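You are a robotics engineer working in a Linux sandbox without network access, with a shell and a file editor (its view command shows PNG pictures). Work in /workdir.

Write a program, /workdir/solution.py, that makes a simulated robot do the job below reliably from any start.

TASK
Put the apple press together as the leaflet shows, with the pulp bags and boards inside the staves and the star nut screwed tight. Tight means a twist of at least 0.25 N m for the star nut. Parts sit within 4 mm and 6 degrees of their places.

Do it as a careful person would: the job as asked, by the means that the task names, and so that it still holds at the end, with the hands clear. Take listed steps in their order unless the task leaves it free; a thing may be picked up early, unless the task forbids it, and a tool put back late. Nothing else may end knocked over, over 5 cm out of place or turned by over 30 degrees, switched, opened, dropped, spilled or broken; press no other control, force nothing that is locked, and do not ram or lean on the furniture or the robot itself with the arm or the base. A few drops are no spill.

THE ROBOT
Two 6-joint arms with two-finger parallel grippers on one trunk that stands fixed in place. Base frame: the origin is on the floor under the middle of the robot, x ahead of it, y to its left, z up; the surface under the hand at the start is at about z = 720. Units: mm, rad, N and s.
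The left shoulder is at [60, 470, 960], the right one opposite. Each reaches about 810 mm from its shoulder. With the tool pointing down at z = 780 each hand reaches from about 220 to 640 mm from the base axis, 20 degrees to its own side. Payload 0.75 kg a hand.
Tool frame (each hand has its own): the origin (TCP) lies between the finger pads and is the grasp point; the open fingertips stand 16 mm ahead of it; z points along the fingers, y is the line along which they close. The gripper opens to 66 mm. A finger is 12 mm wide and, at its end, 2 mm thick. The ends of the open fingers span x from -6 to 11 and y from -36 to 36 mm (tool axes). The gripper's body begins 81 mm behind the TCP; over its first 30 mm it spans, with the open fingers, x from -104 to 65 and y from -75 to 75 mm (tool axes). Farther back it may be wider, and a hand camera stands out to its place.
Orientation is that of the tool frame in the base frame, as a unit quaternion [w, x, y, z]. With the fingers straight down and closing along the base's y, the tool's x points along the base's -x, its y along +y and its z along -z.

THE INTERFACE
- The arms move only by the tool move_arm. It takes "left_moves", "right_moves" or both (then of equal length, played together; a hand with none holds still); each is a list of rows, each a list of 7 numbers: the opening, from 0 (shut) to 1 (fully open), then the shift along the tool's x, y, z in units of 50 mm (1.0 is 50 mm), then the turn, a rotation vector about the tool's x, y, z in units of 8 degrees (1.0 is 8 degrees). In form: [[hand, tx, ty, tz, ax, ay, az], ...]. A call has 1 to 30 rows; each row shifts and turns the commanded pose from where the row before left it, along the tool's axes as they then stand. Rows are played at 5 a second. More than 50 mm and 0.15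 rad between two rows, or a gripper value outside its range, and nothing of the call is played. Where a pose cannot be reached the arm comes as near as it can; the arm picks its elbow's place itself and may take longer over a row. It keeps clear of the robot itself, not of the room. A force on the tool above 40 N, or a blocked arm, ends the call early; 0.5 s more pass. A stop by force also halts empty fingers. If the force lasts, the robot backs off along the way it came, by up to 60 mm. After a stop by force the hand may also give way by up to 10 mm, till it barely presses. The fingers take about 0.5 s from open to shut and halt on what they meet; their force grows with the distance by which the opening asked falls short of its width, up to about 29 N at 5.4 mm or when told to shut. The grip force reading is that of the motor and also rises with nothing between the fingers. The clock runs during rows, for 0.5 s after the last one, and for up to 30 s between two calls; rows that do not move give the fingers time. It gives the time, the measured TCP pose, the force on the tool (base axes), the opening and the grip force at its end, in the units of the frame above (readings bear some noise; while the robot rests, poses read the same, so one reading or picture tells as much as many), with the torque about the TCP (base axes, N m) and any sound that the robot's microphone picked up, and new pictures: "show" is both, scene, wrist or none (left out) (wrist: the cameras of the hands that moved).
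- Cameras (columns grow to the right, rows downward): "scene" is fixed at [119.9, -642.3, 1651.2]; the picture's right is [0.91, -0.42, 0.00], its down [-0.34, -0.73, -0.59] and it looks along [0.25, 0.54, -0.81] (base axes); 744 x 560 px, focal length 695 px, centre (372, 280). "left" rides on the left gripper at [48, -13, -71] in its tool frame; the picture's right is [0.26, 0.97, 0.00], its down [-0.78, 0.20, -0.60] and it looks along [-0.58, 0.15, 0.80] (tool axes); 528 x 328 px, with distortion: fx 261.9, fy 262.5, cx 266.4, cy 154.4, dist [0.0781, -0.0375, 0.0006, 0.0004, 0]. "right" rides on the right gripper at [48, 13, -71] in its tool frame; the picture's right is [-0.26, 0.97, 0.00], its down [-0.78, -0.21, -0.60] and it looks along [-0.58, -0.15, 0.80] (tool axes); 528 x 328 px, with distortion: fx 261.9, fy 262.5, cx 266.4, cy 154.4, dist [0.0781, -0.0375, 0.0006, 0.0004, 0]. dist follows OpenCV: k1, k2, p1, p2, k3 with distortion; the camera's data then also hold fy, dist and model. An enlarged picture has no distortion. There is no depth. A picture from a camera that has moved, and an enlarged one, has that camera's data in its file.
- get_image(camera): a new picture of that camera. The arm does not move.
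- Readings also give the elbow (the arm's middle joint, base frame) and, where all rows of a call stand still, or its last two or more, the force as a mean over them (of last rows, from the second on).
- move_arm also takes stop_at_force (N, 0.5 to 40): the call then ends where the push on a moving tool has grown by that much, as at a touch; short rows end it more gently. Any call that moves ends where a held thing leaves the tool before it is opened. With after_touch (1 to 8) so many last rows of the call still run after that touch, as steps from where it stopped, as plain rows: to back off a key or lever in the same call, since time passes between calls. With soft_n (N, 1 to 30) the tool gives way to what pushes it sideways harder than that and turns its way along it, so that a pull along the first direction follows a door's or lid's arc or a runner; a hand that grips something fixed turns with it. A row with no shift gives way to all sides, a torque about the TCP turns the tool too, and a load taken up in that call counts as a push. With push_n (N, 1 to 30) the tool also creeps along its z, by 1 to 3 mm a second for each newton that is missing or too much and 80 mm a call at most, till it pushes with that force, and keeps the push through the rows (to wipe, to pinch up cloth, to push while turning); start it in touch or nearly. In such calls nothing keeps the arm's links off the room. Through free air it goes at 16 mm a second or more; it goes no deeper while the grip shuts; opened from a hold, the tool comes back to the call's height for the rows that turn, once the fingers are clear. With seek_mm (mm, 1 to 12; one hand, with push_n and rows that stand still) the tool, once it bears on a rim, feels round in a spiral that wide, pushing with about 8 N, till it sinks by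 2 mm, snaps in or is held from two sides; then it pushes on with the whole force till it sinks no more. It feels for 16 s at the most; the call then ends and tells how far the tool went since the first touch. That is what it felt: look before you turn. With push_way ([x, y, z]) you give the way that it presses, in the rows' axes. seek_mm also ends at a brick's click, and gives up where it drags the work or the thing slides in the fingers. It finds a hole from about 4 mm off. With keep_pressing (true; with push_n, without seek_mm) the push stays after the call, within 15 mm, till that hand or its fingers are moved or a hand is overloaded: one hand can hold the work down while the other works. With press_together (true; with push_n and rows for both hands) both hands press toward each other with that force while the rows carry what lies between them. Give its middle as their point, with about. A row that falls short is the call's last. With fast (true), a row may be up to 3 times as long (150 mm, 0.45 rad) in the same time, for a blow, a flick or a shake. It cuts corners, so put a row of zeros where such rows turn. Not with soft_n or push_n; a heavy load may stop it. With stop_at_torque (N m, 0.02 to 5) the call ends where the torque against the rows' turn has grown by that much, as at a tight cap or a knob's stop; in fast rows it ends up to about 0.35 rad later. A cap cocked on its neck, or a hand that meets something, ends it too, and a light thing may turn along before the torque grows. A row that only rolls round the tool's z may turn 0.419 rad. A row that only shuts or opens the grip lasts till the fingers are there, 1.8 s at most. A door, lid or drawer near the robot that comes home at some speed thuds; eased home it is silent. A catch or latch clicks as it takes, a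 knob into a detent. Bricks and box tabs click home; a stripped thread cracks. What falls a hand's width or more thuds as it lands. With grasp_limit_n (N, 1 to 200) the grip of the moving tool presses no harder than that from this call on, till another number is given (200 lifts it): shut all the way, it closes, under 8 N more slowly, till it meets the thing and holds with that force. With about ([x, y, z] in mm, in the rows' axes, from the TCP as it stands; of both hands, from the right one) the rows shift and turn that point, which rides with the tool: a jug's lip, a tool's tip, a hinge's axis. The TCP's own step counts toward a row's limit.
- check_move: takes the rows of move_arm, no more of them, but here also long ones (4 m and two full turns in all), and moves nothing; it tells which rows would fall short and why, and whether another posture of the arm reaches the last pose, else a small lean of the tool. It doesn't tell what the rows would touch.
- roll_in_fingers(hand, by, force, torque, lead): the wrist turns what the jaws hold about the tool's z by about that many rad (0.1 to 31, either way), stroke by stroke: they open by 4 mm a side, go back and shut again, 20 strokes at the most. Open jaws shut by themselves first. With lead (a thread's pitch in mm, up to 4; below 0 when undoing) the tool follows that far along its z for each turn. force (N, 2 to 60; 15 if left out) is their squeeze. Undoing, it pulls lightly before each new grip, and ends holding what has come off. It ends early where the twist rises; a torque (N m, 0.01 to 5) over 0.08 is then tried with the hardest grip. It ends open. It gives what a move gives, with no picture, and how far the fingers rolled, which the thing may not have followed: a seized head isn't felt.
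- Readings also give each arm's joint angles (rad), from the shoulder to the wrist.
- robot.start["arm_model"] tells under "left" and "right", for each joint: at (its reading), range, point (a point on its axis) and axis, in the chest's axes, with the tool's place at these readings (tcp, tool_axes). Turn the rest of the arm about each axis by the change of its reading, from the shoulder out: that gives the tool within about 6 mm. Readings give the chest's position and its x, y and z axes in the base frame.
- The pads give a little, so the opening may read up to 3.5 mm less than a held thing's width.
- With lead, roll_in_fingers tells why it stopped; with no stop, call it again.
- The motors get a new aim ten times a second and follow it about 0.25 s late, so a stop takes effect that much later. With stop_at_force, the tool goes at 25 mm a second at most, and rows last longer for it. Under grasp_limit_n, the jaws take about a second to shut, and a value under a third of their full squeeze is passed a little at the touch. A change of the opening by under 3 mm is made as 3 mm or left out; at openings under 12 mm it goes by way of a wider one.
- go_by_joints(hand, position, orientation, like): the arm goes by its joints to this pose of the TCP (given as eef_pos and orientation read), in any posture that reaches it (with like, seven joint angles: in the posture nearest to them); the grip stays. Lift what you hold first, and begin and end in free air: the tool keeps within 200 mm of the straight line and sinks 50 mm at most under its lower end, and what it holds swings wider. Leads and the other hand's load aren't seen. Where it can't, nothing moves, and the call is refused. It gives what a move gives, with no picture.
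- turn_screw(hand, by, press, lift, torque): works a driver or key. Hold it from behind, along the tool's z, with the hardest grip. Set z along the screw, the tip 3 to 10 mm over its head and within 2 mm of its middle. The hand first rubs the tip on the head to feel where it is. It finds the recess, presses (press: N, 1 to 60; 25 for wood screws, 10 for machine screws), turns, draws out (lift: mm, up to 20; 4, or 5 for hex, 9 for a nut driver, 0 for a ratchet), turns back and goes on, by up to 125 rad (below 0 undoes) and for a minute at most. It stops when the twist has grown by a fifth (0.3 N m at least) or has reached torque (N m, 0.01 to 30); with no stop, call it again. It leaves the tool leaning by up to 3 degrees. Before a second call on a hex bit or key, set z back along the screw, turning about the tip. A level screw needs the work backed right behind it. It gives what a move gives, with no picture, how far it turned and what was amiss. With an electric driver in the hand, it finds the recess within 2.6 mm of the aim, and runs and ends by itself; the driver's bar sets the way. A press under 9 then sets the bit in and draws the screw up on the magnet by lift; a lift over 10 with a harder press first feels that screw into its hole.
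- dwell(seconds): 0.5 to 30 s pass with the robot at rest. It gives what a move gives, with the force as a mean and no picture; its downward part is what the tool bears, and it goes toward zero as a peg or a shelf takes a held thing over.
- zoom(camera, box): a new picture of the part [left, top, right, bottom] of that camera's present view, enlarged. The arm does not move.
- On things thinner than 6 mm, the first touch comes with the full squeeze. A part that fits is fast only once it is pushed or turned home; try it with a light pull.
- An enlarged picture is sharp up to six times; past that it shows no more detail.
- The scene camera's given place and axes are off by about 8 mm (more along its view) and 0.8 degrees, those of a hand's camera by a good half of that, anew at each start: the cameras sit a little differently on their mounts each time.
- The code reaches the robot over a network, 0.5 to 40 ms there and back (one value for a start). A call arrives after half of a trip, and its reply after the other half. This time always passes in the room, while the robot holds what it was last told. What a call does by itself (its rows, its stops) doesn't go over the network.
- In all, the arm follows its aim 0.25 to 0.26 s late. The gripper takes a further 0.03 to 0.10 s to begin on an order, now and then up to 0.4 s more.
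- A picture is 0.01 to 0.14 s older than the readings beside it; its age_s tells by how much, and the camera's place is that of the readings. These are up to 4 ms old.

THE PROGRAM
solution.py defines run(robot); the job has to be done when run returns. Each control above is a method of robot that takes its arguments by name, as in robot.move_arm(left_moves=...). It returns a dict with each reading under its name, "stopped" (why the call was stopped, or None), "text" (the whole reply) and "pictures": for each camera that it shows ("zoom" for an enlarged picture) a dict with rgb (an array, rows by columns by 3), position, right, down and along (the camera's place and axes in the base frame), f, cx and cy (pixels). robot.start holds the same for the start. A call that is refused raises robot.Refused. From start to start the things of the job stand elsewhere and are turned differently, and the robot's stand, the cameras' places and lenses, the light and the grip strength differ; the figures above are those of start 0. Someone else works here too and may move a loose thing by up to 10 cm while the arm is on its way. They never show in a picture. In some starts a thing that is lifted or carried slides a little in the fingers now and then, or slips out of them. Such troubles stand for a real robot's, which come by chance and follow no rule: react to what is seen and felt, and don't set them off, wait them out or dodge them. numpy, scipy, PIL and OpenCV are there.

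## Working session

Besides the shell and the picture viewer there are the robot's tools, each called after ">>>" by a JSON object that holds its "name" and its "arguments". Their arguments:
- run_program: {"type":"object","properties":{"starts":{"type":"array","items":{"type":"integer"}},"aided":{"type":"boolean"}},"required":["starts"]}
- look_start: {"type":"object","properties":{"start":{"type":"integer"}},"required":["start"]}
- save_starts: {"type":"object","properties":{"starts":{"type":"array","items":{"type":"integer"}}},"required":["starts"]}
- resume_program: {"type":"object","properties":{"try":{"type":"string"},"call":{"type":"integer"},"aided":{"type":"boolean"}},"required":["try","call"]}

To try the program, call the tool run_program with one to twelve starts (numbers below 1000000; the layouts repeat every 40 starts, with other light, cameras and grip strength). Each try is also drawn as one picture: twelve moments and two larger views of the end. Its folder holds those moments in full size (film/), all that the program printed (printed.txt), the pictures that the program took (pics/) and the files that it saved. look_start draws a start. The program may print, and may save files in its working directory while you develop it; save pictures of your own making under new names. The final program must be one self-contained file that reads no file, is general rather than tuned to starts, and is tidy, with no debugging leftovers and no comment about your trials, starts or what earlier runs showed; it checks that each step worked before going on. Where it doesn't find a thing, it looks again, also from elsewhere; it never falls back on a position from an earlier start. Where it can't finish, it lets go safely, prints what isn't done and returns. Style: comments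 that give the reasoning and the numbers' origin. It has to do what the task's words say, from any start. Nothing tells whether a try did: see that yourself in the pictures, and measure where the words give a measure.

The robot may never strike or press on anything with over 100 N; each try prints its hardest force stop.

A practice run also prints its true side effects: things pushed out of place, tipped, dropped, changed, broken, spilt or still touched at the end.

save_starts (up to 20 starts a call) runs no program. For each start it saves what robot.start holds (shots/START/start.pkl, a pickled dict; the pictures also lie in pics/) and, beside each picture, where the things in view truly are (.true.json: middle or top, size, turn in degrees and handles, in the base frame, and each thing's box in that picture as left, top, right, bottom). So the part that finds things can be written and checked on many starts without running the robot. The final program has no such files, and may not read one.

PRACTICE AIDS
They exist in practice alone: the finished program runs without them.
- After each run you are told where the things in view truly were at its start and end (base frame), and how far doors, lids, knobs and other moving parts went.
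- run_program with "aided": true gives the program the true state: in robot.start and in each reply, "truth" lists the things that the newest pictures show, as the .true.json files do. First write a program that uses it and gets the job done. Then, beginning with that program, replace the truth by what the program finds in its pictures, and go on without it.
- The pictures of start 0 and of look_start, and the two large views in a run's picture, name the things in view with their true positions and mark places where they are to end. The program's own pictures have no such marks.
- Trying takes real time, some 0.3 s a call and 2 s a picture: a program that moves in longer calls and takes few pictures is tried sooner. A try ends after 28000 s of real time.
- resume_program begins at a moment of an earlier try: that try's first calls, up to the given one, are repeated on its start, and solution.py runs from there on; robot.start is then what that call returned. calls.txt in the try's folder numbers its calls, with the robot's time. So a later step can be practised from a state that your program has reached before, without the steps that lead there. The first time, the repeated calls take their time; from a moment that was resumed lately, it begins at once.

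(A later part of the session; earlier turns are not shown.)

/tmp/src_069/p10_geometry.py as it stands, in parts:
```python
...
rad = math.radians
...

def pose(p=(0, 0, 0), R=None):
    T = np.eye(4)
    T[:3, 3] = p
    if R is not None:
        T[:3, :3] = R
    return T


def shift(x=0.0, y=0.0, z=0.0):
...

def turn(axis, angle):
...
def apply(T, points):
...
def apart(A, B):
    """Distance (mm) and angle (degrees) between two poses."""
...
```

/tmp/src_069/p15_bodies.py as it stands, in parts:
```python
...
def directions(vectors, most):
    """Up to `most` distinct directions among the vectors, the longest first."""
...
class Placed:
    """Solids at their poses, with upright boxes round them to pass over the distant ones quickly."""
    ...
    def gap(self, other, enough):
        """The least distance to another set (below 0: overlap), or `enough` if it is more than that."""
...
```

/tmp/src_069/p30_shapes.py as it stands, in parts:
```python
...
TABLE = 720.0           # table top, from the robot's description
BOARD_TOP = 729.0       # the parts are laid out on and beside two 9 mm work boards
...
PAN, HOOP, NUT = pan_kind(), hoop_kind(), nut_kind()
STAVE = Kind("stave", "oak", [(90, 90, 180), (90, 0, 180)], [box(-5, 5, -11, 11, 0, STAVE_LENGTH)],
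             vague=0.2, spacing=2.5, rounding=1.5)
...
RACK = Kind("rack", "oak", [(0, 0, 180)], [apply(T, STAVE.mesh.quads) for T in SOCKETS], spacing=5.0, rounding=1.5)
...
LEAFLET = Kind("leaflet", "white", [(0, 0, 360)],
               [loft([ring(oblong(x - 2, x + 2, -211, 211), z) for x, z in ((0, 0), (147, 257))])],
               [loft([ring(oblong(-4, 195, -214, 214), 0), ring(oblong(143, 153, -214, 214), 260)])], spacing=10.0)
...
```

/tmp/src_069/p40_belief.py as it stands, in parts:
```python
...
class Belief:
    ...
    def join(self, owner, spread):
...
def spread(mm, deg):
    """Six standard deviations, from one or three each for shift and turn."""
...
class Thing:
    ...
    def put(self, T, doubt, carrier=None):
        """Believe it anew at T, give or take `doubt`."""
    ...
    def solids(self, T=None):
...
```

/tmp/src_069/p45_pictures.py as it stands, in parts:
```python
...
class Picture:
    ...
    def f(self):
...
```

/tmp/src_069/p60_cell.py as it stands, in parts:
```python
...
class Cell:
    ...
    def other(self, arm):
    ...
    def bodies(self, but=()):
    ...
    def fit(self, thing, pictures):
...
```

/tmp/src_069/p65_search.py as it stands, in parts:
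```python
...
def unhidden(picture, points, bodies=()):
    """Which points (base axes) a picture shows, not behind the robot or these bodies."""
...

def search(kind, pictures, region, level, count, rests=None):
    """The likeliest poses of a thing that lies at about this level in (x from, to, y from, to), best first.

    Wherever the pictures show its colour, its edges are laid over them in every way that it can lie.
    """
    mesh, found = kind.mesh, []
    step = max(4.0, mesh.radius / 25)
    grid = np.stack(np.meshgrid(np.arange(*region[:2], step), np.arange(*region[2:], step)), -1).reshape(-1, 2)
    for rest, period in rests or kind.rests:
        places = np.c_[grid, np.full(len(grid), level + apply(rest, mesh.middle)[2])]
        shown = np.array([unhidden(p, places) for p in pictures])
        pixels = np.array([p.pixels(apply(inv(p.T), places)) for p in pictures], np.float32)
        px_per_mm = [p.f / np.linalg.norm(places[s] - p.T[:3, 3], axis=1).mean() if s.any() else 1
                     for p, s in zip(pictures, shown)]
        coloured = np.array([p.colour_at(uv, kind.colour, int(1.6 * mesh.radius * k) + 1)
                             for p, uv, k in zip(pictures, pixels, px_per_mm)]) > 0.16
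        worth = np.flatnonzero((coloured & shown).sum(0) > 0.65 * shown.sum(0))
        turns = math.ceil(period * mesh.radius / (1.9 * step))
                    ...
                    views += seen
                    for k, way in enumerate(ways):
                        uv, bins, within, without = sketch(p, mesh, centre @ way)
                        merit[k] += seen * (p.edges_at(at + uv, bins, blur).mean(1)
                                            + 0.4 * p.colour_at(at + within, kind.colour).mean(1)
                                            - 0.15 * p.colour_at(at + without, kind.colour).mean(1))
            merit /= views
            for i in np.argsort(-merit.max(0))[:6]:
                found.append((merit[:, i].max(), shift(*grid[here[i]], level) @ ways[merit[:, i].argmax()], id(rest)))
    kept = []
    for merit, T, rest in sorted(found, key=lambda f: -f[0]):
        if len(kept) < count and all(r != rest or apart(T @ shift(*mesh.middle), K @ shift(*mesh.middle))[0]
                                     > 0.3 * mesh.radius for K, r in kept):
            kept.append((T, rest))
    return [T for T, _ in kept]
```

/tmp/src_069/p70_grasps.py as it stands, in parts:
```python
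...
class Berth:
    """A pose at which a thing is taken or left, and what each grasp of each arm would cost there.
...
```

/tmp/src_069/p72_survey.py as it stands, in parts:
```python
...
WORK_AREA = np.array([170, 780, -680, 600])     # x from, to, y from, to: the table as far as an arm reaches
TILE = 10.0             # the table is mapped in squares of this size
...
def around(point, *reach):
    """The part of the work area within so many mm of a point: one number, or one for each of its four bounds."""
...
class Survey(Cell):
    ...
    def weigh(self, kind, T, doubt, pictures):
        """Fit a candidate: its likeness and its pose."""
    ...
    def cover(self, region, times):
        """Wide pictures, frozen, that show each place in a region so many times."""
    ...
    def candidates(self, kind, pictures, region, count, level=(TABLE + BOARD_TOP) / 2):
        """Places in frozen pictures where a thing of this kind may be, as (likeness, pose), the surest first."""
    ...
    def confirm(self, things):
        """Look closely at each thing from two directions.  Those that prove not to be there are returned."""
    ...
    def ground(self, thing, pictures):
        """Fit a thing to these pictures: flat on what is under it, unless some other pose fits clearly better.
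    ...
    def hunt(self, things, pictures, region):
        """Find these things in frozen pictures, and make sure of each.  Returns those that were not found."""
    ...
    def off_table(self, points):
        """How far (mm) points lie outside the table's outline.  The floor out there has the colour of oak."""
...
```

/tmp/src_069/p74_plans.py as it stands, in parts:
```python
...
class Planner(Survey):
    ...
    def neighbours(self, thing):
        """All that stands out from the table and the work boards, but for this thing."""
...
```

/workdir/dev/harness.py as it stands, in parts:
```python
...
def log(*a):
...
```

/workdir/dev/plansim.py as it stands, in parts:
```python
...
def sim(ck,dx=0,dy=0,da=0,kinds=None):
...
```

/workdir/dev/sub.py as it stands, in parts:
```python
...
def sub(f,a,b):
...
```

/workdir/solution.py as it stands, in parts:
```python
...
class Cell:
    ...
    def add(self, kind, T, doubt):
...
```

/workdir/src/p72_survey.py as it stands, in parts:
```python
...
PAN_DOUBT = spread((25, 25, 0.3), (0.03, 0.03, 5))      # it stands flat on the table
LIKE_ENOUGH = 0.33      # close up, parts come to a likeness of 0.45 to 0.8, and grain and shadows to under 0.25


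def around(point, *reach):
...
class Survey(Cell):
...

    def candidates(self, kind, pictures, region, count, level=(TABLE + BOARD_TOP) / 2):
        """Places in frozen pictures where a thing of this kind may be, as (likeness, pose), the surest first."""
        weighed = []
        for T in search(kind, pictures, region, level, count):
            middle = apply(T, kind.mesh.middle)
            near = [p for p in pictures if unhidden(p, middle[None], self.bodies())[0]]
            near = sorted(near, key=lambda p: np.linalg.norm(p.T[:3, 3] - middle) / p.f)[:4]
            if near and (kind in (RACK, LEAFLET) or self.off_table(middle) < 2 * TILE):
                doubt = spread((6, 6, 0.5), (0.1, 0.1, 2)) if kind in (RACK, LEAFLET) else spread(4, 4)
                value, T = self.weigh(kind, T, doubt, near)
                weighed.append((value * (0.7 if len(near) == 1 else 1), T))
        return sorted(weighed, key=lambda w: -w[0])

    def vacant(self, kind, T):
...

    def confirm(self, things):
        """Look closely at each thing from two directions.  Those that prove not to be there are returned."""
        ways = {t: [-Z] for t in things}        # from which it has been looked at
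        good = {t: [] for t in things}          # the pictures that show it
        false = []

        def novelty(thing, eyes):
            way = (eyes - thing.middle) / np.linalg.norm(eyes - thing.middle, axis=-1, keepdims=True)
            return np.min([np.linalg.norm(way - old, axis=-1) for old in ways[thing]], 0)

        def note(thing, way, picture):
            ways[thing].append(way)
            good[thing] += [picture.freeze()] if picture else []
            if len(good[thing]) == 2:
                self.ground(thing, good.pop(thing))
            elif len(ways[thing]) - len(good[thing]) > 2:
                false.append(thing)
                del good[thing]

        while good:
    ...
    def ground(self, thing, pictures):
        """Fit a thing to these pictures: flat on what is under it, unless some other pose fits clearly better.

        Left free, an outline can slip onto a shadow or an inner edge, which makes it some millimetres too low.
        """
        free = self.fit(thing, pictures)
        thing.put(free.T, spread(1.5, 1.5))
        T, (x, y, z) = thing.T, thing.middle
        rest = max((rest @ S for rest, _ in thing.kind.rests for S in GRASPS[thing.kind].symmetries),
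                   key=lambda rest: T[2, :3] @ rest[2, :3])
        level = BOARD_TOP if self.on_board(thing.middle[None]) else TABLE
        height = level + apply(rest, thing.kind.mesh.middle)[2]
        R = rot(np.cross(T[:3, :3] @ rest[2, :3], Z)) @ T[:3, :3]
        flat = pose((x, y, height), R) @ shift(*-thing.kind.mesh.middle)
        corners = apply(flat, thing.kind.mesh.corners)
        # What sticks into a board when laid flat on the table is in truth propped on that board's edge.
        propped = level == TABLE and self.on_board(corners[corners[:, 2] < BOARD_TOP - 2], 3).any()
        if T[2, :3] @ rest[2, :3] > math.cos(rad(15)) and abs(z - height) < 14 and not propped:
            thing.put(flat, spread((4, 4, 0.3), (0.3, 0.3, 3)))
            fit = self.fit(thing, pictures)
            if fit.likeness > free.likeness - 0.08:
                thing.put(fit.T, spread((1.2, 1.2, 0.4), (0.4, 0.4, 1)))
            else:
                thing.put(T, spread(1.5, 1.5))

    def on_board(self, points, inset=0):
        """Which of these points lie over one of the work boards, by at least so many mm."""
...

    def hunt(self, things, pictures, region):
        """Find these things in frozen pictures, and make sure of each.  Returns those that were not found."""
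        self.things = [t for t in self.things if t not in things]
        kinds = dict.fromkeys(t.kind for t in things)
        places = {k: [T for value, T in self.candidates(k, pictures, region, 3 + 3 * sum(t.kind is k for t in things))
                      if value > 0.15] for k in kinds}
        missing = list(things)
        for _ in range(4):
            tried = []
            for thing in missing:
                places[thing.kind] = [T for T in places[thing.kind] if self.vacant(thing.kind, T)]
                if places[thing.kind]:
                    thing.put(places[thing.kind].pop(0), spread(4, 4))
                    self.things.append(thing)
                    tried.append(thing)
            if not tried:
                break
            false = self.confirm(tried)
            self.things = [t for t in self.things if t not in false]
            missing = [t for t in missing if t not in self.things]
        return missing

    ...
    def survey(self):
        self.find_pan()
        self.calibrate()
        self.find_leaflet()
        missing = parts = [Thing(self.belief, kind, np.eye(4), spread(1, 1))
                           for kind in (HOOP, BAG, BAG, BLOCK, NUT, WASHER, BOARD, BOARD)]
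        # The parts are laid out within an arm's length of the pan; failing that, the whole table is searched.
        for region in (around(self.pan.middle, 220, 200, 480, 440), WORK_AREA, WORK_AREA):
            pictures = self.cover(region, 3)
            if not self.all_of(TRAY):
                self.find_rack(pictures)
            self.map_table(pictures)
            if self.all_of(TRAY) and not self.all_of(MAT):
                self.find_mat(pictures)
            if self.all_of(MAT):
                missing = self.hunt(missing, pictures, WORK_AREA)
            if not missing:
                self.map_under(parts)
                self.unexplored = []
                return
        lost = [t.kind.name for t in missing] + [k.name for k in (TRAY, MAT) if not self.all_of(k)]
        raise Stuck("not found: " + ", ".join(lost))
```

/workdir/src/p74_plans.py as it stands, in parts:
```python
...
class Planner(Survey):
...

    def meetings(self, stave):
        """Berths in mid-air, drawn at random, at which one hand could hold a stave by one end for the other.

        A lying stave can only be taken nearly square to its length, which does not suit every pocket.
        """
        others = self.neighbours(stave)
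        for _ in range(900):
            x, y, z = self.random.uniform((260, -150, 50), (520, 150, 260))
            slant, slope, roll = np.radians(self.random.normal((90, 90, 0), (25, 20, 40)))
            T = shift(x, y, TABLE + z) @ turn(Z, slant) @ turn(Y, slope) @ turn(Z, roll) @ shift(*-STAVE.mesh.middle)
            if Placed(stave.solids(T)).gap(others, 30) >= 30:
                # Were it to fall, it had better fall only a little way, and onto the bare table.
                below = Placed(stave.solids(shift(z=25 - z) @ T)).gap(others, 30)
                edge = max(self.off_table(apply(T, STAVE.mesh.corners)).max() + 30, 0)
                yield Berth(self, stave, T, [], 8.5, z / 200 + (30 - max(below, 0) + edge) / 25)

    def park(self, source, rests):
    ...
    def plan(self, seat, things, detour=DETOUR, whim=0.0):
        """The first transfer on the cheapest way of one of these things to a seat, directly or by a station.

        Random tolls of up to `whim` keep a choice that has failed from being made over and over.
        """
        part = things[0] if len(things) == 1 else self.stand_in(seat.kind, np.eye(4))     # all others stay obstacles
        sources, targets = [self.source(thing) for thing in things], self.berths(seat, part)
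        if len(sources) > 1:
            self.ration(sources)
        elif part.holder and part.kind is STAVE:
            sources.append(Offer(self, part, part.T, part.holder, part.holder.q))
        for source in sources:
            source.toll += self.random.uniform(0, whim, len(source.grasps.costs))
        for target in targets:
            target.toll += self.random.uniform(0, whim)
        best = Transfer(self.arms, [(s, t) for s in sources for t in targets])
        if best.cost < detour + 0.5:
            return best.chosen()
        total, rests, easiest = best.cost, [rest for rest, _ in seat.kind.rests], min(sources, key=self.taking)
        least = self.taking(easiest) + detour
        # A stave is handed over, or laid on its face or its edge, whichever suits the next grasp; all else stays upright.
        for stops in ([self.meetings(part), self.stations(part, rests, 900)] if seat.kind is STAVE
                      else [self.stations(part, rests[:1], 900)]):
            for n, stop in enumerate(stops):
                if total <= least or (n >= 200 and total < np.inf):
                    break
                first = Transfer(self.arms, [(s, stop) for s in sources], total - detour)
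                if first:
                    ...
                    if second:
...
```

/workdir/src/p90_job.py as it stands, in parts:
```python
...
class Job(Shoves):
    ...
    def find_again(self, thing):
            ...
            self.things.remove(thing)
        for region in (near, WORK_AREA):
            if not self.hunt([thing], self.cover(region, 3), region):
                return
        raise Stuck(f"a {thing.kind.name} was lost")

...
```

```bash
cd /workdir && cat src/p50_arm.py
```

```text
# -------------------------------------------------------------------- arms

COUNT = 2 * math.pi / 4096      # the joints' readings come in these steps
# How far the links may truly stand from the readings: for good (rad), by their weight (rad per N m),
# changing as the arm moves (rad), and all together (mm).  These make up the "some millimetres and
# 2 to 6 degrees" of the robot's description.
OFFSET_DOUBT = np.radians([1.2, 1.0, 1.0, 3.0, 2.2, 3.0])
SAG_DOUBT = np.radians([0, 0.03, 0.04, 0.35, 0.25, 0])
PLAY_DOUBT = np.array([0.7, 0.8, 0.9, 1.5, 1.5, 1.5]) * 1e-3
BASE_DOUBT = np.array([3.5, 3.5, 3.0])
# How far a joint stops short of its command (rad), measured by moving each way in free air: friction,
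# the friction that comes with the load (per N m), and the give under the load (per N m).
FRICTION = np.array([2.0, 4.0, 8.0, 4.0, 4.0, 2.0]) * 1e-3
LOAD_FRICTION = np.array([0, 1.25, 0, 0, 0, 0]) * 1e-3
DROOP = np.array([0, 2.5, 1.8, 9.0, 9.0, 0]) * 1e-3
ROW_MM, ROW_RAD = 50.0, rad(8)      # the units of a row


class Interrupted(Exception):
    """A move of this arm was ended early by the robot."""

    def __init__(self, arm, why):
        super().__init__(why)
        self.arm = arm


def read_joints(reply, name):
    return np.round(np.delete(reply[name + "_joint angles"], 2) / COUNT) * COUNT


def eased(length):
    """Fractions of a way of `length` full rows, one for each row, starting and ending slowly."""
    n = 1
    while True:
        k = np.arange(n)
        steps = np.minimum(1, np.minimum((k + 1) / 2.5, (n - k) / 3.5))
        if steps.sum() >= length:
            return np.cumsum(steps) / steps.sum()
        n += 1


class Arm:
    """One arm: where it truly is, and how to bring it to a true pose in spite of its soft joints."""

    def __init__(self, robot, belief, name, both):
        self.robot, self.belief, self.name, self.both = robot, belief, name, both
        self.sign = 1 if name == "right" else -1
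        self.errors = np.zeros(27)          # offset, sag, play and rounding of each joint; shift of the whole arm
        self.doubt = np.r_[OFFSET_DOUBT, SAG_DOUBT, PLAY_DOUBT, [0.3 * COUNT] * 6, BASE_DOUBT]
        self.block = belief.join(self, self.doubt)
        self.reading = self.aim = self.goal = read_joints(robot.start, name)
        self.command = forward(self.sign, self.aim)
        self.width, self.opening = robot.start[name + "_width"], FULL_OPENING
        self.reply, self.cached = robot.start, None
        self.load, self.gripped = None, 0.0     # what it holds, and the opening read on taking that
        self.way = np.zeros(6)              # -1 to 1: which way each joint last went
        self.trim = np.zeros((2, 6))        # what the lag was lately seen to be beyond the above, each way
        self.camera = Camera(belief, name, robot.start["pictures"][name], self)

    # Where it is.

    def correct(self, d):
        self.errors = self.errors + d
        self.cached = None

    def bend(self, q):
        """True joint angles less their readings, near the posture q."""
        offset, sag, play = self.errors[:18].reshape(3, 6)
        return offset + sag * weight_torques(self.sign, q) + play

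    def frames_at(self, q):
        return [shift(*self.errors[24:]) @ F for F in link_frames(self.sign, q)]

    def tool_at(self, q):
        return shift(*self.errors[24:]) @ forward(self.sign, q)

    def joints_for(self, T):
        return inverse(self.sign, shift(*-self.errors[24:]) @ T)

    def state(self):
        if self.cached is None:
            q = self.reading + self.bend(self.reading) + self.errors[18:24]
            self.cached = q, self.tool_at(q)
        return self.cached

    @property
    def q(self):
        return self.state()[0]

    @property
    def tool(self):
        return self.state()[1]

    T = tool        # as the carrier of a thing

    def twist(self):
        """How the tool's motion about the base origin depends on the errors."""
        J = joint_twists(self.sign, self.q)
        A = np.zeros((6, len(self.belief.P)))
        A[:, self.block] = np.hstack([J, J * weight_torques(self.sign, self.reading), J, J, np.eye(6, 3)])
        return A

    def arrive(self, reading):
        """Take new joint readings; what was learnt of play and rounding fades with the way gone."""
        travel = np.abs(reading - self.reading)
        keep = np.r_[np.ones(12), np.exp(-(travel + 0.1 * travel.sum()) / 0.5), [travel.sum() < 1e-9] * 6, 1, 1, 1]
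        self.belief.fade(self.block, keep, self.doubt)
        self.errors = self.errors * keep
        self.reading, self.cached = reading, None

    def solids(self, q=None, opening=None):
        return arm_solids(self.frames_at(self.q if q is None else q), self.width if opening is None else opening)

    def with_load(self, q):
        """The solids of the arm in the posture q, and of what it holds."""
        return self.solids(q) + (self.load.solids(self.tool_at(q) @ self.load.local) if self.load else [])

    # How it is moved.

    def lag(self, q, way):
        load = weight_torques(self.sign, q)
        usual = way * (FRICTION + LOAD_FRICTION * np.abs(load)) - DROOP * load
        return usual + self.trim[0] * (1 - way) / 2 + self.trim[1] * (1 + way) / 2

    def take(self, reply):
        """Both arms are read from each reply, as one that is left at rest creeps by some millimetres."""
        self.reply = reply
        for arm in self.both:
            arm.width = reply[arm.name + "_width"]
            arm.arrive(read_joints(reply, arm.name))

    def anchor(self):
        """Rows count from the commanded pose, which no reading tells; go_by_joints sets it outright."""
        self.way = np.zeros(6)
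        self.trim -= self.trim.mean(0)      # what both ways share is the command's drift, which ends here
        self.aim = self.reading + self.lag(self.reading, self.way)
        T = self.command = forward(self.sign, self.aim)
        x, y, z, w = Rotation.from_matrix(T[:3, :3]).as_quat().tolist()
        self.take(self.robot.go_by_joints(hand=self.name, position=T[:3, 3].tolist(), orientation=[w, x, y, z],
                                          like=np.insert(self.aim, 2, 0).tolist()))
        self.goal = self.reading

    def rows_to(self, aim):
        """Rows that take the command to these joint angles.  They count to three decimals only."""
        mm, deg = apart(self.command, forward(self.sign, aim))
        if mm > 48 or deg > 8.3:
            return self.rows_to((self.aim + aim) / 2) + self.rows_to(aim)
        step = inv(self.command) @ forward(self.sign, aim)
        row = np.round(np.r_[step[:3, 3] / ROW_MM, rotvec(step) / ROW_RAD], 3)
        self.aim, self.command = aim, moved(self.command, row * np.repeat([ROW_MM, ROW_RAD], 3))
        return [[self.opening / FULL_OPENING] + row.tolist()]

    def rows_through(self, path):
        """Rows for true joint angles, one set a row; each command leads by the joint's expected lag."""
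        rows = []
        for q in path:
            goal = q - self.bend(q)
            self.way = np.clip(self.way + (goal - self.goal) / 1e-3, -1, 1)
            self.goal = goal
            rows += self.rows_to(goal + self.lag(goal, self.way))
        return rows

    def send(self, rows, **options):
        for k in range(0, len(rows), 30):
            self.take(self.robot.move_arm(**{self.name + "_moves": rows[k:k + 30]}, **options))
            if self.reply["stopped"]:
                why = self.reply["stopped"]
                self.anchor()
                raise Interrupted(self, why)

    def follow(self, path, gain=0.5, **options):
        """Go through true joint angles.  That share (`gain`) of the lag left over is allowed for from then on."""
        gone = np.ptp([self.goal + self.bend(self.goal)] + list(path), axis=0) > 4e-3
        self.send(self.rows_through(path), **options)
        miss = np.clip(self.goal - self.reading, -0.012, 0.012) * gone
        for side, way in zip(self.trim, (-1, 1)):
            side += gain * miss * np.where(self.way * way > 0, 1, 0.3)

    def leg(self, q0, q1, speed=1.0):
        """Joint angles, a row apart, straight from q0 to q1."""
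        frames = forward(self.sign, np.linspace(q0, q1, 7))
        steps = np.array([apart(a, b) for a, b in zip(frames, frames[1:])]).max(0) * 6
        length = max(steps[0] / 44, steps[1] / 7.8, np.abs(q1 - q0).max() / 0.16)
        return list(q0 + eased(length / speed)[:, None] * (q1 - q0))

    def through(self, postures):
        return [q for a, b in zip(postures, postures[1:]) for q in self.leg(a, b, 0.8 if self.load else 1.0)]

    def line(self, A, B, speed=1.0):
        """Joint angles, a row apart, that take the tool straight from pose A to pose B."""
        mm, deg = apart(A, B)
        d = difference(B, A)
        return list(self.joints_for(np.array([nudged(A, d * s) for s in eased(max(mm / 44, deg / 7.8) / speed)])))

    def glide(self, *poses, speed=0.5, **options):
        """Take the tool straight through these poses."""
        poses = [self.tool_at(self.goal + self.bend(self.goal))] + list(poses)
        self.follow([q for A, B in zip(poses, poses[1:]) for q in self.line(A, B, speed)], **options)

    def home_in(self, T, onward):
        """Come to pose T once more, every joint from the side that leads on to the pose `onward`.

        A joint that turns back stands still for a while and then slips, so all first draw back together.
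        """
        q = self.joints_for(T)
        ahead = self.joints_for(onward) - q
        back = np.where(ahead < 0, 1, -1) * np.maximum(np.abs(ahead) * 8 / apart(T, onward)[0], 5e-3)
        self.follow([q + share * back for share in (1, 1, 0.55, 0.2, 0, 0)])

    def nudge(self, *shifts, **options):
        """Shift the command by each of these from where it is now (base axes).  In touch, its lead is a push."""
        T = forward(self.sign, self.aim)
        self.send([row for s in shifts for row in self.rows_to(inverse(self.sign, pose(s) @ T))], **options)
        self.goal = self.reading

    @property
    def lead(self):
        """How far (mm) the command lies below the one that would hold the tool where it is in free air."""
        free = self.reading + self.lag(self.reading, self.way)
        return forward(self.sign, free)[2, 3] - forward(self.sign, self.aim)[2, 3]

    def set_opening(self, mm):
        self.opening = min(mm, FULL_OPENING)
        self.send(self.rows_to(self.aim))

    def pinch(self, width):
        """Shut the fingers.  Returns whether they hold something that wide (they give, so it reads a little less)."""
        self.opening = 0
        self.send(self.rows_to(self.aim) * 3)
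        return -5 < self.width - width < 3

    @property
    def torque(self):
        """N m about the vertical against a clockwise turn of the tool, with the joints' friction."""
        return self.reply[self.name + "_wrist_torque"][2]

    @property
    def dropped(self):
        return self.load is not None and self.width < self.gripped - 5
```

```bash
cd /workdir && cat dev/sub.py && cat > /tmp/e.py <<'E'
exec(open('/workdir/dev/sub.py').read())
# --- searching: so many for each rest
sub('p65_search','''def search(kind, pictures, region, level, count, rests=None):
    """The likeliest poses of a thing that lies at about this level in (x from, to, y from, to), best first.

    Wherever the pictures show its colour, its edges are laid over them in every way that it can lie.
    """
    mesh, found = kind.mesh, []
    step = max(4.0, mesh.radius / 25)
    grid = np.stack(np.meshgrid(np.arange(*region[:2], step), np.arange(*region[2:], step)), -1).reshape(-1, 2)
    for rest, period in rests or kind.rests:
''','''def search(kind, pictures, region, level, count, rest=0):
    """The likeliest poses of a thing in one of its rests, at about this level in (x from, to, y from, to), best first.

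    Wherever the pictures show its colour, its edges are laid over them at every turn.
    """
    mesh, found, (rest, period) = kind.mesh, [], kind.rests[rest]
    step = max(4.0, mesh.radius / 25)
    grid = np.stack(np.meshgrid(np.arange(*region[:2], step), np.arange(*region[2:], step)), -1).reshape(-1, 2)
@@@''')
p='/workdir/src/p65_search.py'; s=open(p).read()
a,b=s.split('@@@'); body,tail=b.split('    kept = []\n')
body=''.join(l[4:] if l.startswith('        ') else l for l in body.splitlines(True))
body=body.replace(', id(rest)))','))')
tail='''    kept, middle = [], shift(*mesh.middle)
    for _, T in sorted(found, key=lambda f: -f[0]):
        if len(kept) < count and all(apart(T @ middle, K @ middle)[0] > 0.3 * mesh.radius for K in kept):
            kept.append(T)
    return kept
'''
open(p,'w').write(a+body+tail)

sub('p72_survey','''    def candidates(self, kind, pictures, region, count, level=(TABLE + BOARD_TOP) / 2):
        """Places in frozen pictures where a thing of this kind may be, as (likeness, pose), the surest first."""
        weighed = []
        for T in search(kind, pictures, region, level, count):
            middle = apply(T, kind.mesh.middle)
            near = [p for p in pictures if unhidden(p, middle[None], self.bodies())[0]]
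            near = sorted(near, key=lambda p: np.linalg.norm(p.T[:3, 3] - middle) / p.f)[:4]
            if near and (kind in (RACK, LEAFLET) or self.off_table(middle) < 2 * TILE):
                doubt = spread((6, 6, 0.5), (0.1, 0.1, 2)) if kind in (RACK, LEAFLET) else spread(4, 4)
                value, T = self.weigh(kind, T, doubt, near)
                weighed.append((value * (0.7 if len(near) == 1 else 1), T))
        return sorted(weighed, key=lambda w: -w[0])
''','''    def candidates(self, kind, pictures, region, count, level=(TABLE + BOARD_TOP) / 2, fallen=False):
        """Places in frozen pictures where a thing of this kind may be, as (likeness, pose), the surest first.

        Unless it may have `fallen`, it stands as it was laid out.
        """
        weighed, fixture = [], kind in (RACK, LEAFLET)
        doubt = spread((6, 6, 0.5), (0.1, 0.1, 2)) if fixture else spread(4, 4)
        for rest in range(len(kind.rests) if fallen else 1):
            for T in search(kind, pictures, region, level, count, rest):
                middle = apply(T, kind.mesh.middle)
                near = [p for p in pictures if unhidden(p, middle[None], self.bodies())[0]]
                near = sorted(near, key=lambda p: np.linalg.norm(p.T[:3, 3] - middle) / p.f)[:4]
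                # The table's edge, with the floor behind it, looks much like a strip of oak.
                outside = -np.inf if fixture else self.off_table(middle)
                if near and outside < 2 * TILE:
                    value, T = self.weigh(kind, T, doubt, near)
                    weighed.append((value * (0.7 if len(near) == 1 else 1) * (0.5 if outside > -TILE else 1), T))
        return sorted(weighed, key=lambda w: -w[0])
''')
sub('p72_survey','''    def confirm(self, things):
        """Look closely at each thing from two directions.  Those that prove not to be there are returned."""
''','''    def confirm(self, things, least=SURE):
        """Look closely at each thing from two directions.  Those that prove not to be there are returned."""
''')
sub('p72_survey','''            if len(good[thing]) == 2:
                self.ground(thing, good.pop(thing))
            elif len(ways[thing]) - len(good[thing]) > 2:
                false.append(thing)
                del good[thing]
''','''            if len(good[thing]) == 2 or len(ways[thing]) - len(good[thing]) > 2:
                pictures = good.pop(thing)
                if len(pictures) < 2 or self.ground(thing, pictures) < least:
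                    false.append(thing)
''')
sub('p72_survey','''        Left free, an outline can slip onto a shadow or an inner edge, which makes it some millimetres too low.
        """
        free = self.fit(thing, pictures)
        thing.put(free.T, spread(1.5, 1.5))
''','''        Left free, an outline can slip onto a shadow or an inner edge, which makes it some millimetres too low.
        Returns the fit's likeness plus the share of its edges that were found.
        """
        free = self.fit(thing, pictures)
        merit = free.likeness + free.score
        thing.put(free.T, spread(1.5, 1.5))
''')
sub('p72_survey','''                thing.put(fit.T, spread((1.2, 1.2, 0.4), (0.4, 0.4, 1)))
            else:
                thing.put(T, spread(1.5, 1.5))
''','''                thing.put(fit.T, spread((1.2, 1.2, 0.4), (0.4, 0.4, 1)))
                return max(merit, fit.likeness + fit.score)
            thing.put(T, spread(1.5, 1.5))
        return merit
''')
sub('p72_survey','''and grain and shadows to under 0.25
''','''and grain and shadows to under 0.25
SURE = 1.06             # in two views at once, likeness and share of edges add up to over 1.1 for parts, else under 1
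''')
sub('p72_survey','''    def hunt(self, things, pictures, region):''','''    def hunt(self, things, pictures, region, fallen, least=SURE):''')
sub('p72_survey','''        kinds = dict.fromkeys(t.kind for t in things)
        places = {k: [T for value, T in self.candidates(k, pictures, region, 3 + 3 * sum(t.kind is k for t in things))
                      if value > 0.15] for k in kinds}
        missing = list(things)
        for _ in range(4):
''','''        counts = Counter(t.kind for t in things)
        places = {kind: [T for value, T in self.candidates(kind, pictures, region, 2 + 3 * n, fallen=fallen)
                         if value > 0.15] for kind, n in counts.items()}
        missing = list(things)
        for _ in range(6):
''')
sub('p72_survey','false = self.confirm(tried)','false = self.confirm(tried, least)')
sub('p72_survey','''        # The parts are laid out within an arm's length of the pan; failing that, the whole table is searched.
        for region in (around(self.pan.middle, 220, 200, 480, 440), WORK_AREA, WORK_AREA):
''','''        # The parts are laid out within an arm's length of the pan; failing that, the whole table is searched.
        for region, desperate in ((around(self.pan.middle, 220, 200, 480, 440), False), (WORK_AREA, False),
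                                  (WORK_AREA, True)):
''')
sub('p72_survey','missing = self.hunt(missing, pictures, WORK_AREA)','missing = self.hunt(missing, pictures, WORK_AREA, desperate, 0 if desperate else SURE)')
sub('p90_job','''        for region in (near, WORK_AREA):
            if not self.hunt([thing], self.cover(region, 3), region):
''','''        for region, least in ((near, SURE), (WORK_AREA, SURE), (near, 0)):
            if not self.hunt([thing], self.cover(region, 3), region, True, least):
''')
# --- handing the hoop over
sub('p74_plans','''    def meetings(self, stave):
        """Berths in mid-air, drawn at random, at which one hand could hold a stave by one end for the other.

        A lying stave can only be taken nearly square to its length, which does not suit every pocket.
        """
        others = self.neighbours(stave)
        for _ in range(900):
            x, y, z = self.random.uniform((260, -150, 50), (520, 150, 260))
            slant, slope, roll = np.radians(self.random.normal((90, 90, 0), (25, 20, 40)))
            T = shift(x, y, TABLE + z) @ turn(Z, slant) @ turn(Y, slope) @ turn(Z, roll) @ shift(*-STAVE.mesh.middle)
            if Placed(stave.solids(T)).gap(others, 30) >= 30:
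                # Were it to fall, it had better fall only a little way, and onto the bare table.
                below = Placed(stave.solids(shift(z=25 - z) @ T)).gap(others, 30)
                edge = max(self.off_table(apply(T, STAVE.mesh.corners)).max() + 30, 0)
                yield Berth(self, stave, T, [], 8.5, z / 200 + (30 - max(below, 0) + edge) / 25)
''','''    def meetings(self, thing):
        """Berths in mid-air, drawn at random, at which one hand could hold a stave or the hoop out to the other.

        A lying stave can only be taken nearly square to its length, which does not suit every pocket.
        A narrow table has no room for the hoop where both arms reach it.
        """
        others, mesh = self.neighbours(thing), thing.kind.mesh
        angles = ((90, 90, 0), (25, 20, 40)) if thing.kind is STAVE else (0, (90, 0, 0))
        for _ in range(900):
            x, y, z = self.random.uniform((260, -150, 50), (520, 150, 260))
            slant, slope, roll = np.radians(self.random.normal(*angles))
            T = shift(x, y, TABLE + z) @ turn(Z, slant) @ turn(Y, slope) @ turn(Z, roll) @ shift(*-mesh.middle)
            if Placed(thing.solids(T)).gap(others, 30) >= 30:
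                # Were it to fall, it had better fall only a little way, and onto the bare table.
                below = Placed(thing.solids(shift(z=25 - z) @ T)).gap(others, 30)
                edge = max(self.off_table(apply(T, mesh.corners)).max() + 30, 0)
                yield Berth(self, thing, T, [], 8.5, z / 200 + (30 - max(below, 0) + edge) / 25)
''')
sub('p74_plans','elif part.holder and part.kind is STAVE:','elif part.holder and part.kind in (STAVE, HOOP):')
sub('p74_plans','''        # A stave is handed over, or laid on its face or its edge, whichever suits the next grasp; all else stays upright.
        for stops in ([self.meetings(part), self.stations(part, rests, 900)] if seat.kind is STAVE
                      else [self.stations(part, rests[:1], 900)]):
''','''        # A stave is laid on its face or its edge, whichever suits the next grasp; all else stays upright.
        stations = self.stations(part, rests if seat.kind is STAVE else rests[:1], 900)
        meetings = self.meetings(part) if seat.kind in (STAVE, HOOP) else []
        for stops in (meetings, stations) if seat.kind is STAVE else (stations, meetings):
''')
E
python /tmp/e.py && head -20 src/p10_geometry.py && sed -n '/^def search/,$p' src/p65_search.py; grep -n "search(" src/*.py dev/h_job.py dev/harness.py dev/m.py; cat dev/h_job.py
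```

```text
def _p(f): return '/workdir/'+f if '/' in f else '/workdir/src/'+f+'.py'
def sub(f,a,b):
    f=_p(f); s=open(f).read(); assert s.count(a)==1,(f,s.count(a),a); open(f,'w').write(s.replace(a,b))
def cut(f,a,z,b=''):
    "replace from the start of text a up to (not including) text z"
    f=_p(f); s=open(f).read(); i=s.index(a); j=s.index(z,i) if z else len(s); open(f,'w').write(s[:i]+b+s[j:])
import copy
import math
from functools import cached_property
from itertools import product
import numpy as np
import cv2
from scipy import ndimage
from scipy.optimize import linear_sum_assignment
from scipy.spatial import ConvexHull
from scipy.spatial.transform import Rotation

# ---------------------------------------------------------------- geometry
# A pose is a 4 x 4 matrix, in mm.  Angles are in rad unless a name says deg.

X, Y, Z = np.eye(3)
rad = math.radians


def unit(v):
    return np.asarray(v, float) / np.linalg.norm(v)
def search(kind, pictures, region, level, count, rest=0):
    """The likeliest poses of a thing in one of its rests, at about this level in (x from, to, y from, to), best first.

    Wherever the pictures show its colour, its edges are laid over them at every turn.
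    """
    mesh, found, (rest, period) = kind.mesh, [], kind.rests[rest]
    step = max(4.0, mesh.radius / 25)
    grid = np.stack(np.meshgrid(np.arange(*region[:2], step), np.arange(*region[2:], step)), -1).reshape(-1, 2)
    places = np.c_[grid, np.full(len(grid), level + apply(rest, mesh.middle)[2])]
    shown = np.array([unhidden(p, places) for p in pictures])
    pixels = np.array([p.pixels(apply(inv(p.T), places)) for p in pictures], np.float32)
    px_per_mm = [p.f / np.linalg.norm(places[s] - p.T[:3, 3], axis=1).mean() if s.any() else 1
                 for p, s in zip(pictures, shown)]
    coloured = np.array([p.colour_at(uv, kind.colour, int(1.6 * mesh.radius * k) + 1)
                         for p, uv, k in zip(pictures, pixels, px_per_mm)]) > 0.16
    worth = np.flatnonzero((coloured & shown).sum(0) > 0.65 * shown.sum(0))
    turns = math.ceil(period * mesh.radius / (1.9 * step))
    ways = [turn(Z, period * k / turns) @ rest for k in range(turns)]
    # Within a tile the thing looks the same but for a shift.
    tiles = np.unique(grid[worth] // (20 * step), axis=0, return_inverse=True)[1].ravel()
    for tile in np.unique(tiles):
        here = worth[tiles == tile]
        merit, views = np.zeros((turns, len(here))), np.full(len(here), 0.6)
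        centre = shift(*grid[here].mean(0), level)
        for v in np.argsort(-shown[:, here].mean(1) * np.minimum(px_per_mm, 1.2))[:5]:
            if shown[v, here].any():
                p, at, seen = pictures[v], pixels[v, here][:, None], shown[v, here]
                blur = min((2, 4, 7), key=lambda b: abs(b - 0.75 * step * px_per_mm[v]))
                views += seen
                for k, way in enumerate(ways):
                    uv, bins, within, without = sketch(p, mesh, centre @ way)
                    merit[k] += seen * (p.edges_at(at + uv, bins, blur).mean(1)
                                        + 0.4 * p.colour_at(at + within, kind.colour).mean(1)
                                        - 0.15 * p.colour_at(at + without, kind.colour).mean(1))
        merit /= views
        for i in np.argsort(-merit.max(0))[:6]:
            found.append((merit[:, i].max(), shift(*grid[here[i]], level) @ ways[merit[:, i].argmax()]))
    kept, middle = [], shift(*mesh.middle)
    for _, T in sorted(found, key=lambda f: -f[0]):
        if len(kept) < count and all(apart(T @ middle, K @ middle)[0] > 0.3 * mesh.radius for K in kept):
            kept.append(T)
    return kept
src/p45_pictures.py:188:        self.search()
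src/p45_pictures.py:199:    def search(self):
src/p65_search.py:30:def search(kind, pictures, region, level, count, rest=0):
src/p72_survey.py:63:                           for T in search(PAN, pictures, WORK_AREA, TABLE, 5)]
src/p72_survey.py:173:            for T in search(kind, pictures, region, level, count, rest):
src/p90_job.py:63:                best = max([before] + search(PAN, [picture], around(before[:3, 3], 130), TABLE, 4), key=likeness)
# ---- dev: logging of the job's steps
def _seatname(s): return '%s%d'%(s.kind.name,round(math.degrees(heading(s.local))/30)%12) if s else 'station'
def rel(th,goal):
    d=difference(th.T,goal); R=goal[:3,:3]; return 'off',R.T@d[:3],np.degrees(R.T@d[3:])
logged(Planner,'order',lambda s,r,kind:[_seatname(x) for x in r])
logged(Planner,'plan',lambda s,r,seat,things,*a:(_seatname(seat),r.arm.name,('held' if r.source.thing.holder is r.arm else 'OFFERED') if r.source.thing.holder else centre(r.source.thing),'->',_seatname(r.target.seat),r.goal[:3,3],'cost',r.cost,'tilt %.0f'%(180-lean(r.grasp)),'w',float(r.width),'way',r.target.way[-1][:3,3] if r.target.way else 'MID-AIR'))
logged(Hands,'take',lambda s,r,t:(r,'width',float(t.arm.width),'of',float(t.width)))
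logged(Hands,'arrive',lambda s,r,t:(r,*rel(t.arm.load,t.goal),'grasp off %.1f mm %.1f deg'%apart(inv(t.arm.load.local),t.grasp)))
logged(Hands,'enter',lambda s,r,arm,goal,m:(r,*rel(arm.load,goal),'F',vec(arm,'wrist_force')))
logged(Hands,'deliver',lambda s,r,t,*a:(r,*rel(t.source.thing,t.goal)))
logged(Hands,'sink',lambda s,r,arm,goal,h:(h,*rel(arm.load,goal),'F',vec(arm,'wrist_force')))
_br=Hands.bring
def _logbr(s,arm,T,on,pt,*a):
    m=lambda:T[:3,:3].T@(apply(arm.tool,pt)-apply(T,pt)); b=m(); n=ROB.n; r=_br(s,arm,T,on,pt,*a); log('bring (tool axes)',b,'->',m(),ROB.n-n); return r
Hands.bring=_logbr
def truth_of(c,th):
    r=ROB.get_image(camera='scene'); tr=r.get('truth') or []; key=dict(bag='bag',board='board',stave='stave').get(th.kind.name,th.kind.name)
    T=[t for t in tr if key in t['name']]; pn=[t for t in tr if 'pan' in t['name']]
    if not T or not pn: return None
    P=shift(*pn[0]['centre'][:2],720)@turn(Z,rad(pn[0]['yaw']))@shift(0,11); near=apply(inv(c.pan.T),centre(th)); t=min(T,key=lambda t:np.linalg.norm(apply(inv(P),t['centre'])-near))
    d=apply(inv(P),t['centre'])-near
    return (d,t['yaw']-pn[0]['yaw'],t['tilt']) if np.linalg.norm(d)<25 else None
_fill=Job.fill
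def _logfill(s,seat):
    _fill(s,seat); th=[t for t in s.things if t.seat is seat][0]
    log('FILLED',_seatname(seat),'misfit %.1f mm %.1f deg'%tuple(misfit(th,s.pan.T@seat.local)),*(['truth-belief',truth_of(s,th)] if ROB.truth else [])); checkpoint(s,_seatname(seat))
Job.fill=_logfill
_fa=Job.find_again
def _logfa(s,th): log('LOST',th.kind.name,centre(th),'held' if th.holder else ''); _fa(s,th); log('FOUND',th.kind.name,centre(th),'lean',lean(th.T))
Job.find_again=_logfa
def adopt(c):
    "an old checkpoint becomes a Job"
    c.__class__=Job
    if c.bare.shape!=TILES.shape[:2]: c.bare=np.pad(c.bare,[(2,4),(0,0)]); c.map_under([t for t in c.things if t.kind in GRASPS and t.kind is not STAVE])
    for k,v in dict(later={},sighted={},tight=False,cameras=[c.scene]+[a.camera for a in c.arms]).items(): c.__dict__.setdefault(k,v)
    for t in c.things+[c.probe]: t.__dict__.setdefault('seat',None); t.__dict__.setdefault('carrier',t.__dict__.pop('holder',None))
    c.__dict__.setdefault('turned',0.); c.__dict__.setdefault('friction',[.15])
    for a in c.arms: a.both=c.arms; a.__dict__.setdefault('gripped',0.); a.__dict__.setdefault('command',forward(a.sign,a.aim))
    for a in c.arms: c.sighted.setdefault(a.camera,np.eye(4))
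    return c
_lg=Hands.let_go
def _loglg(s,arm,o):
    if not arm.load: log('let go of nothing, width',float(arm.width))
    _lg(s,arm,o)
Hands.let_go=_loglg
def sounds(arm): return [l for l in arm.reply['text'].splitlines() if 'sound' in l.lower() or 'hear' in l.lower()]
logged(Job,'follow_nut',lambda s,r,nut:(r,'yaw',math.degrees(heading(nut.T)),'lean',lean(nut.T),'pan',s.pan.T[:2,3],math.degrees(heading(s.pan.T))))
logged(Job,'screw',lambda s,r,nut:(r,))
_wi=Hands.wind
def _logwi(s,arm,T,n,a,*p,**k):
    try: _wi(s,arm,T,n,a,*p,**k)
    finally: log('wind %.0f got %.1f'%(math.degrees(a),math.degrees(heading(T@inv(arm.tool)))),'F',vec(arm,'wrist_force'),'T',vec(arm,'wrist_torque'),'w',float(arm.width),sounds(arm))
Hands.wind=_logwi
_cg=Counted.__getattr__
def _cget(s,k):
    f=_cg(s,k)
    def g(**kw):
        r=f(**kw); x=[l for l in r.get('text','').splitlines() if 'sound' in l.lower() or 'heard' in l.lower()]
        if x: log('SOUND',x)
        return r
    return g
Counted.__getattr__=_cget
_ro=Cell.route
def _logro(s,arm,q0,q1,*a):
    g=[Placed(arm.with_load(q)).gap(Placed(s.other(arm).with_load(s.other(arm).q)),40) for q in(q0,q1)]
    if min(g)<25: log('CLOSE to other arm',arm.name,np.array(g))
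    return _ro(s,arm,q0,q1,*a)
Cell.route=_logro
_sv=Survey.survey
def _logsv(s): _sv(s); describe(s); checkpoint(s,"surveyed")
Survey.survey=_logsv
logged(Shoves,'make',lambda s,r,sh:(r,sh.arm.name,sh.thing.kind.name,'cost',sh.cost,'w',float(sh.opening),'end',apply(sh.end,sh.thing.kind.mesh.middle),'lean',lean(sh.end),'axis',sh.end[:3,2],'F',vec(sh.arm,'wrist_force')))
```

```bash
cd /workdir && sed -i 's/^import math$/import math\nfrom collections import Counter/' src/p10_geometry.py && cat > dev/plansim2.py <<'E'
# whole layouts shifted: python dev/plansim2.py SEED N
import re
argv=__import__('sys').argv; seed,N=int(argv[1]),int(argv[2]); del argv[1:]
exec(open('/workdir/dev/plansim.py').read())
rng=np.random.default_rng(seed); cks=[]
for f in sorted(glob.glob('/workdir/runs/06[69]_start*/log.txt')):
    m=re.search(r'^ *(\d+) +\d+ CHECKPOINT surveyed',open(f).read(),re.M)
    if m and not re.search('069_start(21|22|25)',f): cks.append(f.split('/')[3]+'/ck_%s.pkl'%m[1])
_lj=loadjob
def loadjob(ck):
    c=_lj(ck); x,y=rng.choice([350,560,rng.uniform(350,560)],p=[.2,.4,.4]),rng.choice([-115,115,rng.uniform(-115,115)])
    d=np.round((np.array([x,y])-c.pan.T[:2,3])/10).astype(int)
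    for t in c.things: t.local=shift(*d*10.)@t.local
    c.bare=ndimage.shift(c.bare,d,order=0,mode='nearest'); c.pan.local=c.pan.local@turn(Z,rad(90*rng.choice([0,2,0,2,1,3])))
    return c
for _ in range(N): sim(cks[rng.integers(len(cks))])
E
timeout 500 python dev/plansim.py 069_start29/ck_874.pkl 2>&1 | tail -5
(OMP_NUM_THREADS=1 timeout 480 python dev/plansim2.py 1 20 > /tmp/ps1.txt 2>&1 &); OMP_NUM_THREADS=1 timeout 480 python dev/plansim2.py 2 20 > /tmp/ps2.txt 2>&1; cat /tmp/ps1.txt /tmp/ps2.txt | sed 's/ (0, 0, 0)//; s/ H([^)]*)/H/g'
```

```text
069_start29/ck_874.pkl (0, 0, 0) [ 559. -110.] -89 | hoo 1 H(452,81,946;2.5) | blo 0 | was 0 | nut 0 | 23s
066_start6/ck_100.pkl [353. 114.] -71 | bag 0 0 | boa 1 0 | sta 0 0 0 0 0 0 0 0 0 0 0 0 | hoo 0 | blo 0 | was 0 | nut 0 | 29s
066_start18/ck_95.pkl [435. 116.] 95 | bag 0 1 | boa 0 1 | sta 0 0 0 0 0 0 0 0 0 0 0 0 | hoo 0 | blo 0 | was 0 | nut 0 | 60s
066_start1/ck_98.pkl [ 564. -119.] -87 | bag 0 0 | boa 0(6) 1 | sta 1H 5PPPPP 0 1 1H 0 0 0 0 0 0 0 | hoo 1H | blo 0 | was 0 | nut 0 | 277s
069_start27/ck_93.pkl [ 412. -113.] -9 | bag 0 0 | boa 0 0 | sta 0 0 0 0 0 0 0 0 0 0 0 0 | hoo 0 | blo 0 | was 0 | nut 0 | 14s
069_start20/ck_94.pkl [352. 118.] 95 | bag 1 1 | boa 0 0 | sta 0 0 0 0 0 0 0 0 0 0 0 0 | hoo 0 | blo 0 | was 0 | nut 0 | 27s
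066_start14/ck_98.pkl [353. 116.] 171 | bag 1 1 | boa 1 0 | sta 0 0 0 0 0 0 0 0 0 0 0 0 | hoo 0 | blo 0 | was 0 | nut 0 | 49s
069_start23/ck_104.pkl [434. 107.] -7 | bag 0 1 | boa 1 1 | sta 0 0 0 0 0 0 1H 0 0 0 0 0 | hoo 0 | blo 0 | was 0 | nut 0 | 71s
066_start3/ck_158.pkl [558. 112.] -4 | bag 1 1 | boa 1 1 | sta 0 0 0 0 0 0 5PPPPP 1 0 0 0 0 | hoo 0 | blo 1 | was 1 | nut 1 | 278s
```

```bash
cd /workdir; cat /tmp/ps1.txt /tmp/ps2.txt | sed 's/ (0, 0, 0)//; s/ H([^)]*)/H/g'; ps aux | grep plansim | head
```

```text
066_start6/ck_100.pkl [353. 114.] -71 | bag 0 0 | boa 1 0 | sta 0 0 0 0 0 0 0 0 0 0 0 0 | hoo 0 | blo 0 | was 0 | nut 0 | 29s
066_start18/ck_95.pkl [435. 116.] 95 | bag 0 1 | boa 0 1 | sta 0 0 0 0 0 0 0 0 0 0 0 0 | hoo 0 | blo 0 | was 0 | nut 0 | 60s
066_start1/ck_98.pkl [ 564. -119.] -87 | bag 0 0 | boa 0(6) 1 | sta 1H 5PPPPP 0 1 1H 0 0 0 0 0 0 0 | hoo 1H | blo 0 | was 0 | nut 0 | 277s
069_start27/ck_93.pkl [ 412. -113.] -9 | bag 0 0 | boa 0 0 | sta 0 0 0 0 0 0 0 0 0 0 0 0 | hoo 0 | blo 0 | was 0 | nut 0 | 14s
069_start20/ck_94.pkl [352. 118.] 95 | bag 1 1 | boa 0 0 | sta 0 0 0 0 0 0 0 0 0 0 0 0 | hoo 0 | blo 0 | was 0 | nut 0 | 27s
066_start14/ck_98.pkl [353. 116.] 171 | bag 1 1 | boa 1 0 | sta 0 0 0 0 0 0 0 0 0 0 0 0 | hoo 0 | blo 0 | was 0 | nut 0 | 49s
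069_start23/ck_104.pkl [434. 107.] -7 | bag 0 1 | boa 1 1 | sta 0 0 0 0 0 0 1H 0 0 0 0 0 | hoo 0 | blo 0 | was 0 | nut 0 | 71s
066_start3/ck_158.pkl [558. 112.] -4 | bag 1 1 | boa 1 1 | sta 0 0 0 0 0 0 5PPPPP 1 0 0 0 0 | hoo 0 | blo 1 | was 1 | nut 1 | 278s
agent     2670  0.0  0.0   4320  2652 ?        S    14:29   0:00 grep plansim
```

```bash
cd /workdir && python dev/build.py && awk 'length>120{print FILENAME":"FNR": "$0}' src/p*.py; python - <<'E'
import ast,re,collections
s=open('/workdir/solution.py').read(); t=ast.parse(s)
names=collections.Counter(re.findall(r'[A-Za-z_]\w*',s))
defs=set()
for n in ast.walk(t):
    if isinstance(n,(ast.FunctionDef,ast.ClassDef)): defs.add(n.name)
    if isinstance(n,ast.Name) and isinstance(n.ctx,ast.Store): defs.add(n.id)
    if isinstance(n,ast.Attribute) and isinstance(n.ctx,ast.Store): defs.add(n.attr)
    if isinstance(n,ast.arg): defs.add(n.arg)
    if isinstance(n,ast.alias): defs.add(n.asname or n.name)
print('unused:',[d for d in defs if names[d]<2])
E
head -40 solution.py; cat dev/build.py; cat src/p00* 2>/dev/null | head
```

```text
3031 lines
src/p30_shapes.py:93: TRAY = Kind("rack's board", "beech", [], [apply(T, fence(rectangle(13, 26), rectangle(19, 32), 0, 10)) for T in SOCKETS],
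src/p70_grasps.py:58: # The lines off a stave's axis keep the fingertips off the table where it lies; those at its middle get it out of a corner.
src/p70_grasps.py:63:     STAVE: Grasps(STAVE, [*product(STAVE_ENDS, TILTS), *product(STAVE_MIDDLES, (-90, -70, -50, 50, 70, 90))], 180, True),
src/p74_plans.py:137:             if gap > 12 and count and all(math.dist(bag.middle[:2], (x, y)) > 200 for bag in filter(toppled, self.things)):
src/p75_hands.py:88:         doubts = [spread((1, 0.2, 1), (0.3, 1.5, 0.3)), spread((4, 0.5, 4), (1.5, 6, 1.5)), spread((8, 1, 8), (4, 18, 4))]
src/p80_shoves.py:198:         """The short push that does most good, if any does: it fells what stands on edge and shifts what is hemmed in."""
src/p80_shoves.py:209:             end = place @ (shift(front) @ turn(Y, math.pi / 2) @ shift(-front) if thin else shift(28)) @ inv(place) @ thing.T
src/p80_shoves.py:210:             shove = self.open_lane(thing, [thing.T, end]) and self.jab(thing, place @ shift(z=top - 11 if thin else 7), end)
src/p90_job.py:24:         places = [self.pan.T @ seat.local for step in STEPS for seat in self.open_seats(step) if seat.kind is thing.kind]
src/p90_job.py:169:             # Each stop makes another less welcome, lest a part be passed to and fro; a hold that keeps failing is given up.
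src/p90_job.py:199:         """A stroke of small steps.  It ends, with the nut tight, where the twist has grown and the hand is held back."""
unused: []
import copy
import math
from collections import Counter
from functools import cached_property
from itertools import product
import numpy as np
import cv2
from scipy import ndimage
from scipy.optimize import linear_sum_assignment
from scipy.spatial import ConvexHull
from scipy.spatial.transform import Rotation

# ---------------------------------------------------------------- geometry
# A pose is a 4 x 4 matrix, in mm.  Angles are in rad unless a name says deg.

X, Y, Z = np.eye(3)
rad = math.radians


def unit(v):
    return np.asarray(v, float) / np.linalg.norm(v)


def rot(v):
    """Rotation matrix of a rotation vector."""
    x, y, z = (float(c) for c in v)
    a = math.sqrt(x * x + y * y + z * z)
    if a < 1e-12:
        return np.eye(3)
    k = np.array([[0, -z, y], [z, 0, -x], [-y, x, 0]]) / a
    return np.eye(3) + math.sin(a) * k + (1 - math.cos(a)) * k @ k


def rotvec(R):
    return Rotation.from_matrix(R[:3, :3]).as_rotvec()


def pose(p=(0, 0, 0), R=None):
    T = np.eye(4)
    T[:3, 3] = p
import sys,glob
src=''.join(open(f).read() for f in sorted(glob.glob('/workdir/src/p*.py')))
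for t in sys.argv[1:]: src+='\n\n'+open(t).read()
open('/workdir/solution.py','w').write(src); compile(src,'solution.py','exec'); print(src.count('\n'),'lines')
```

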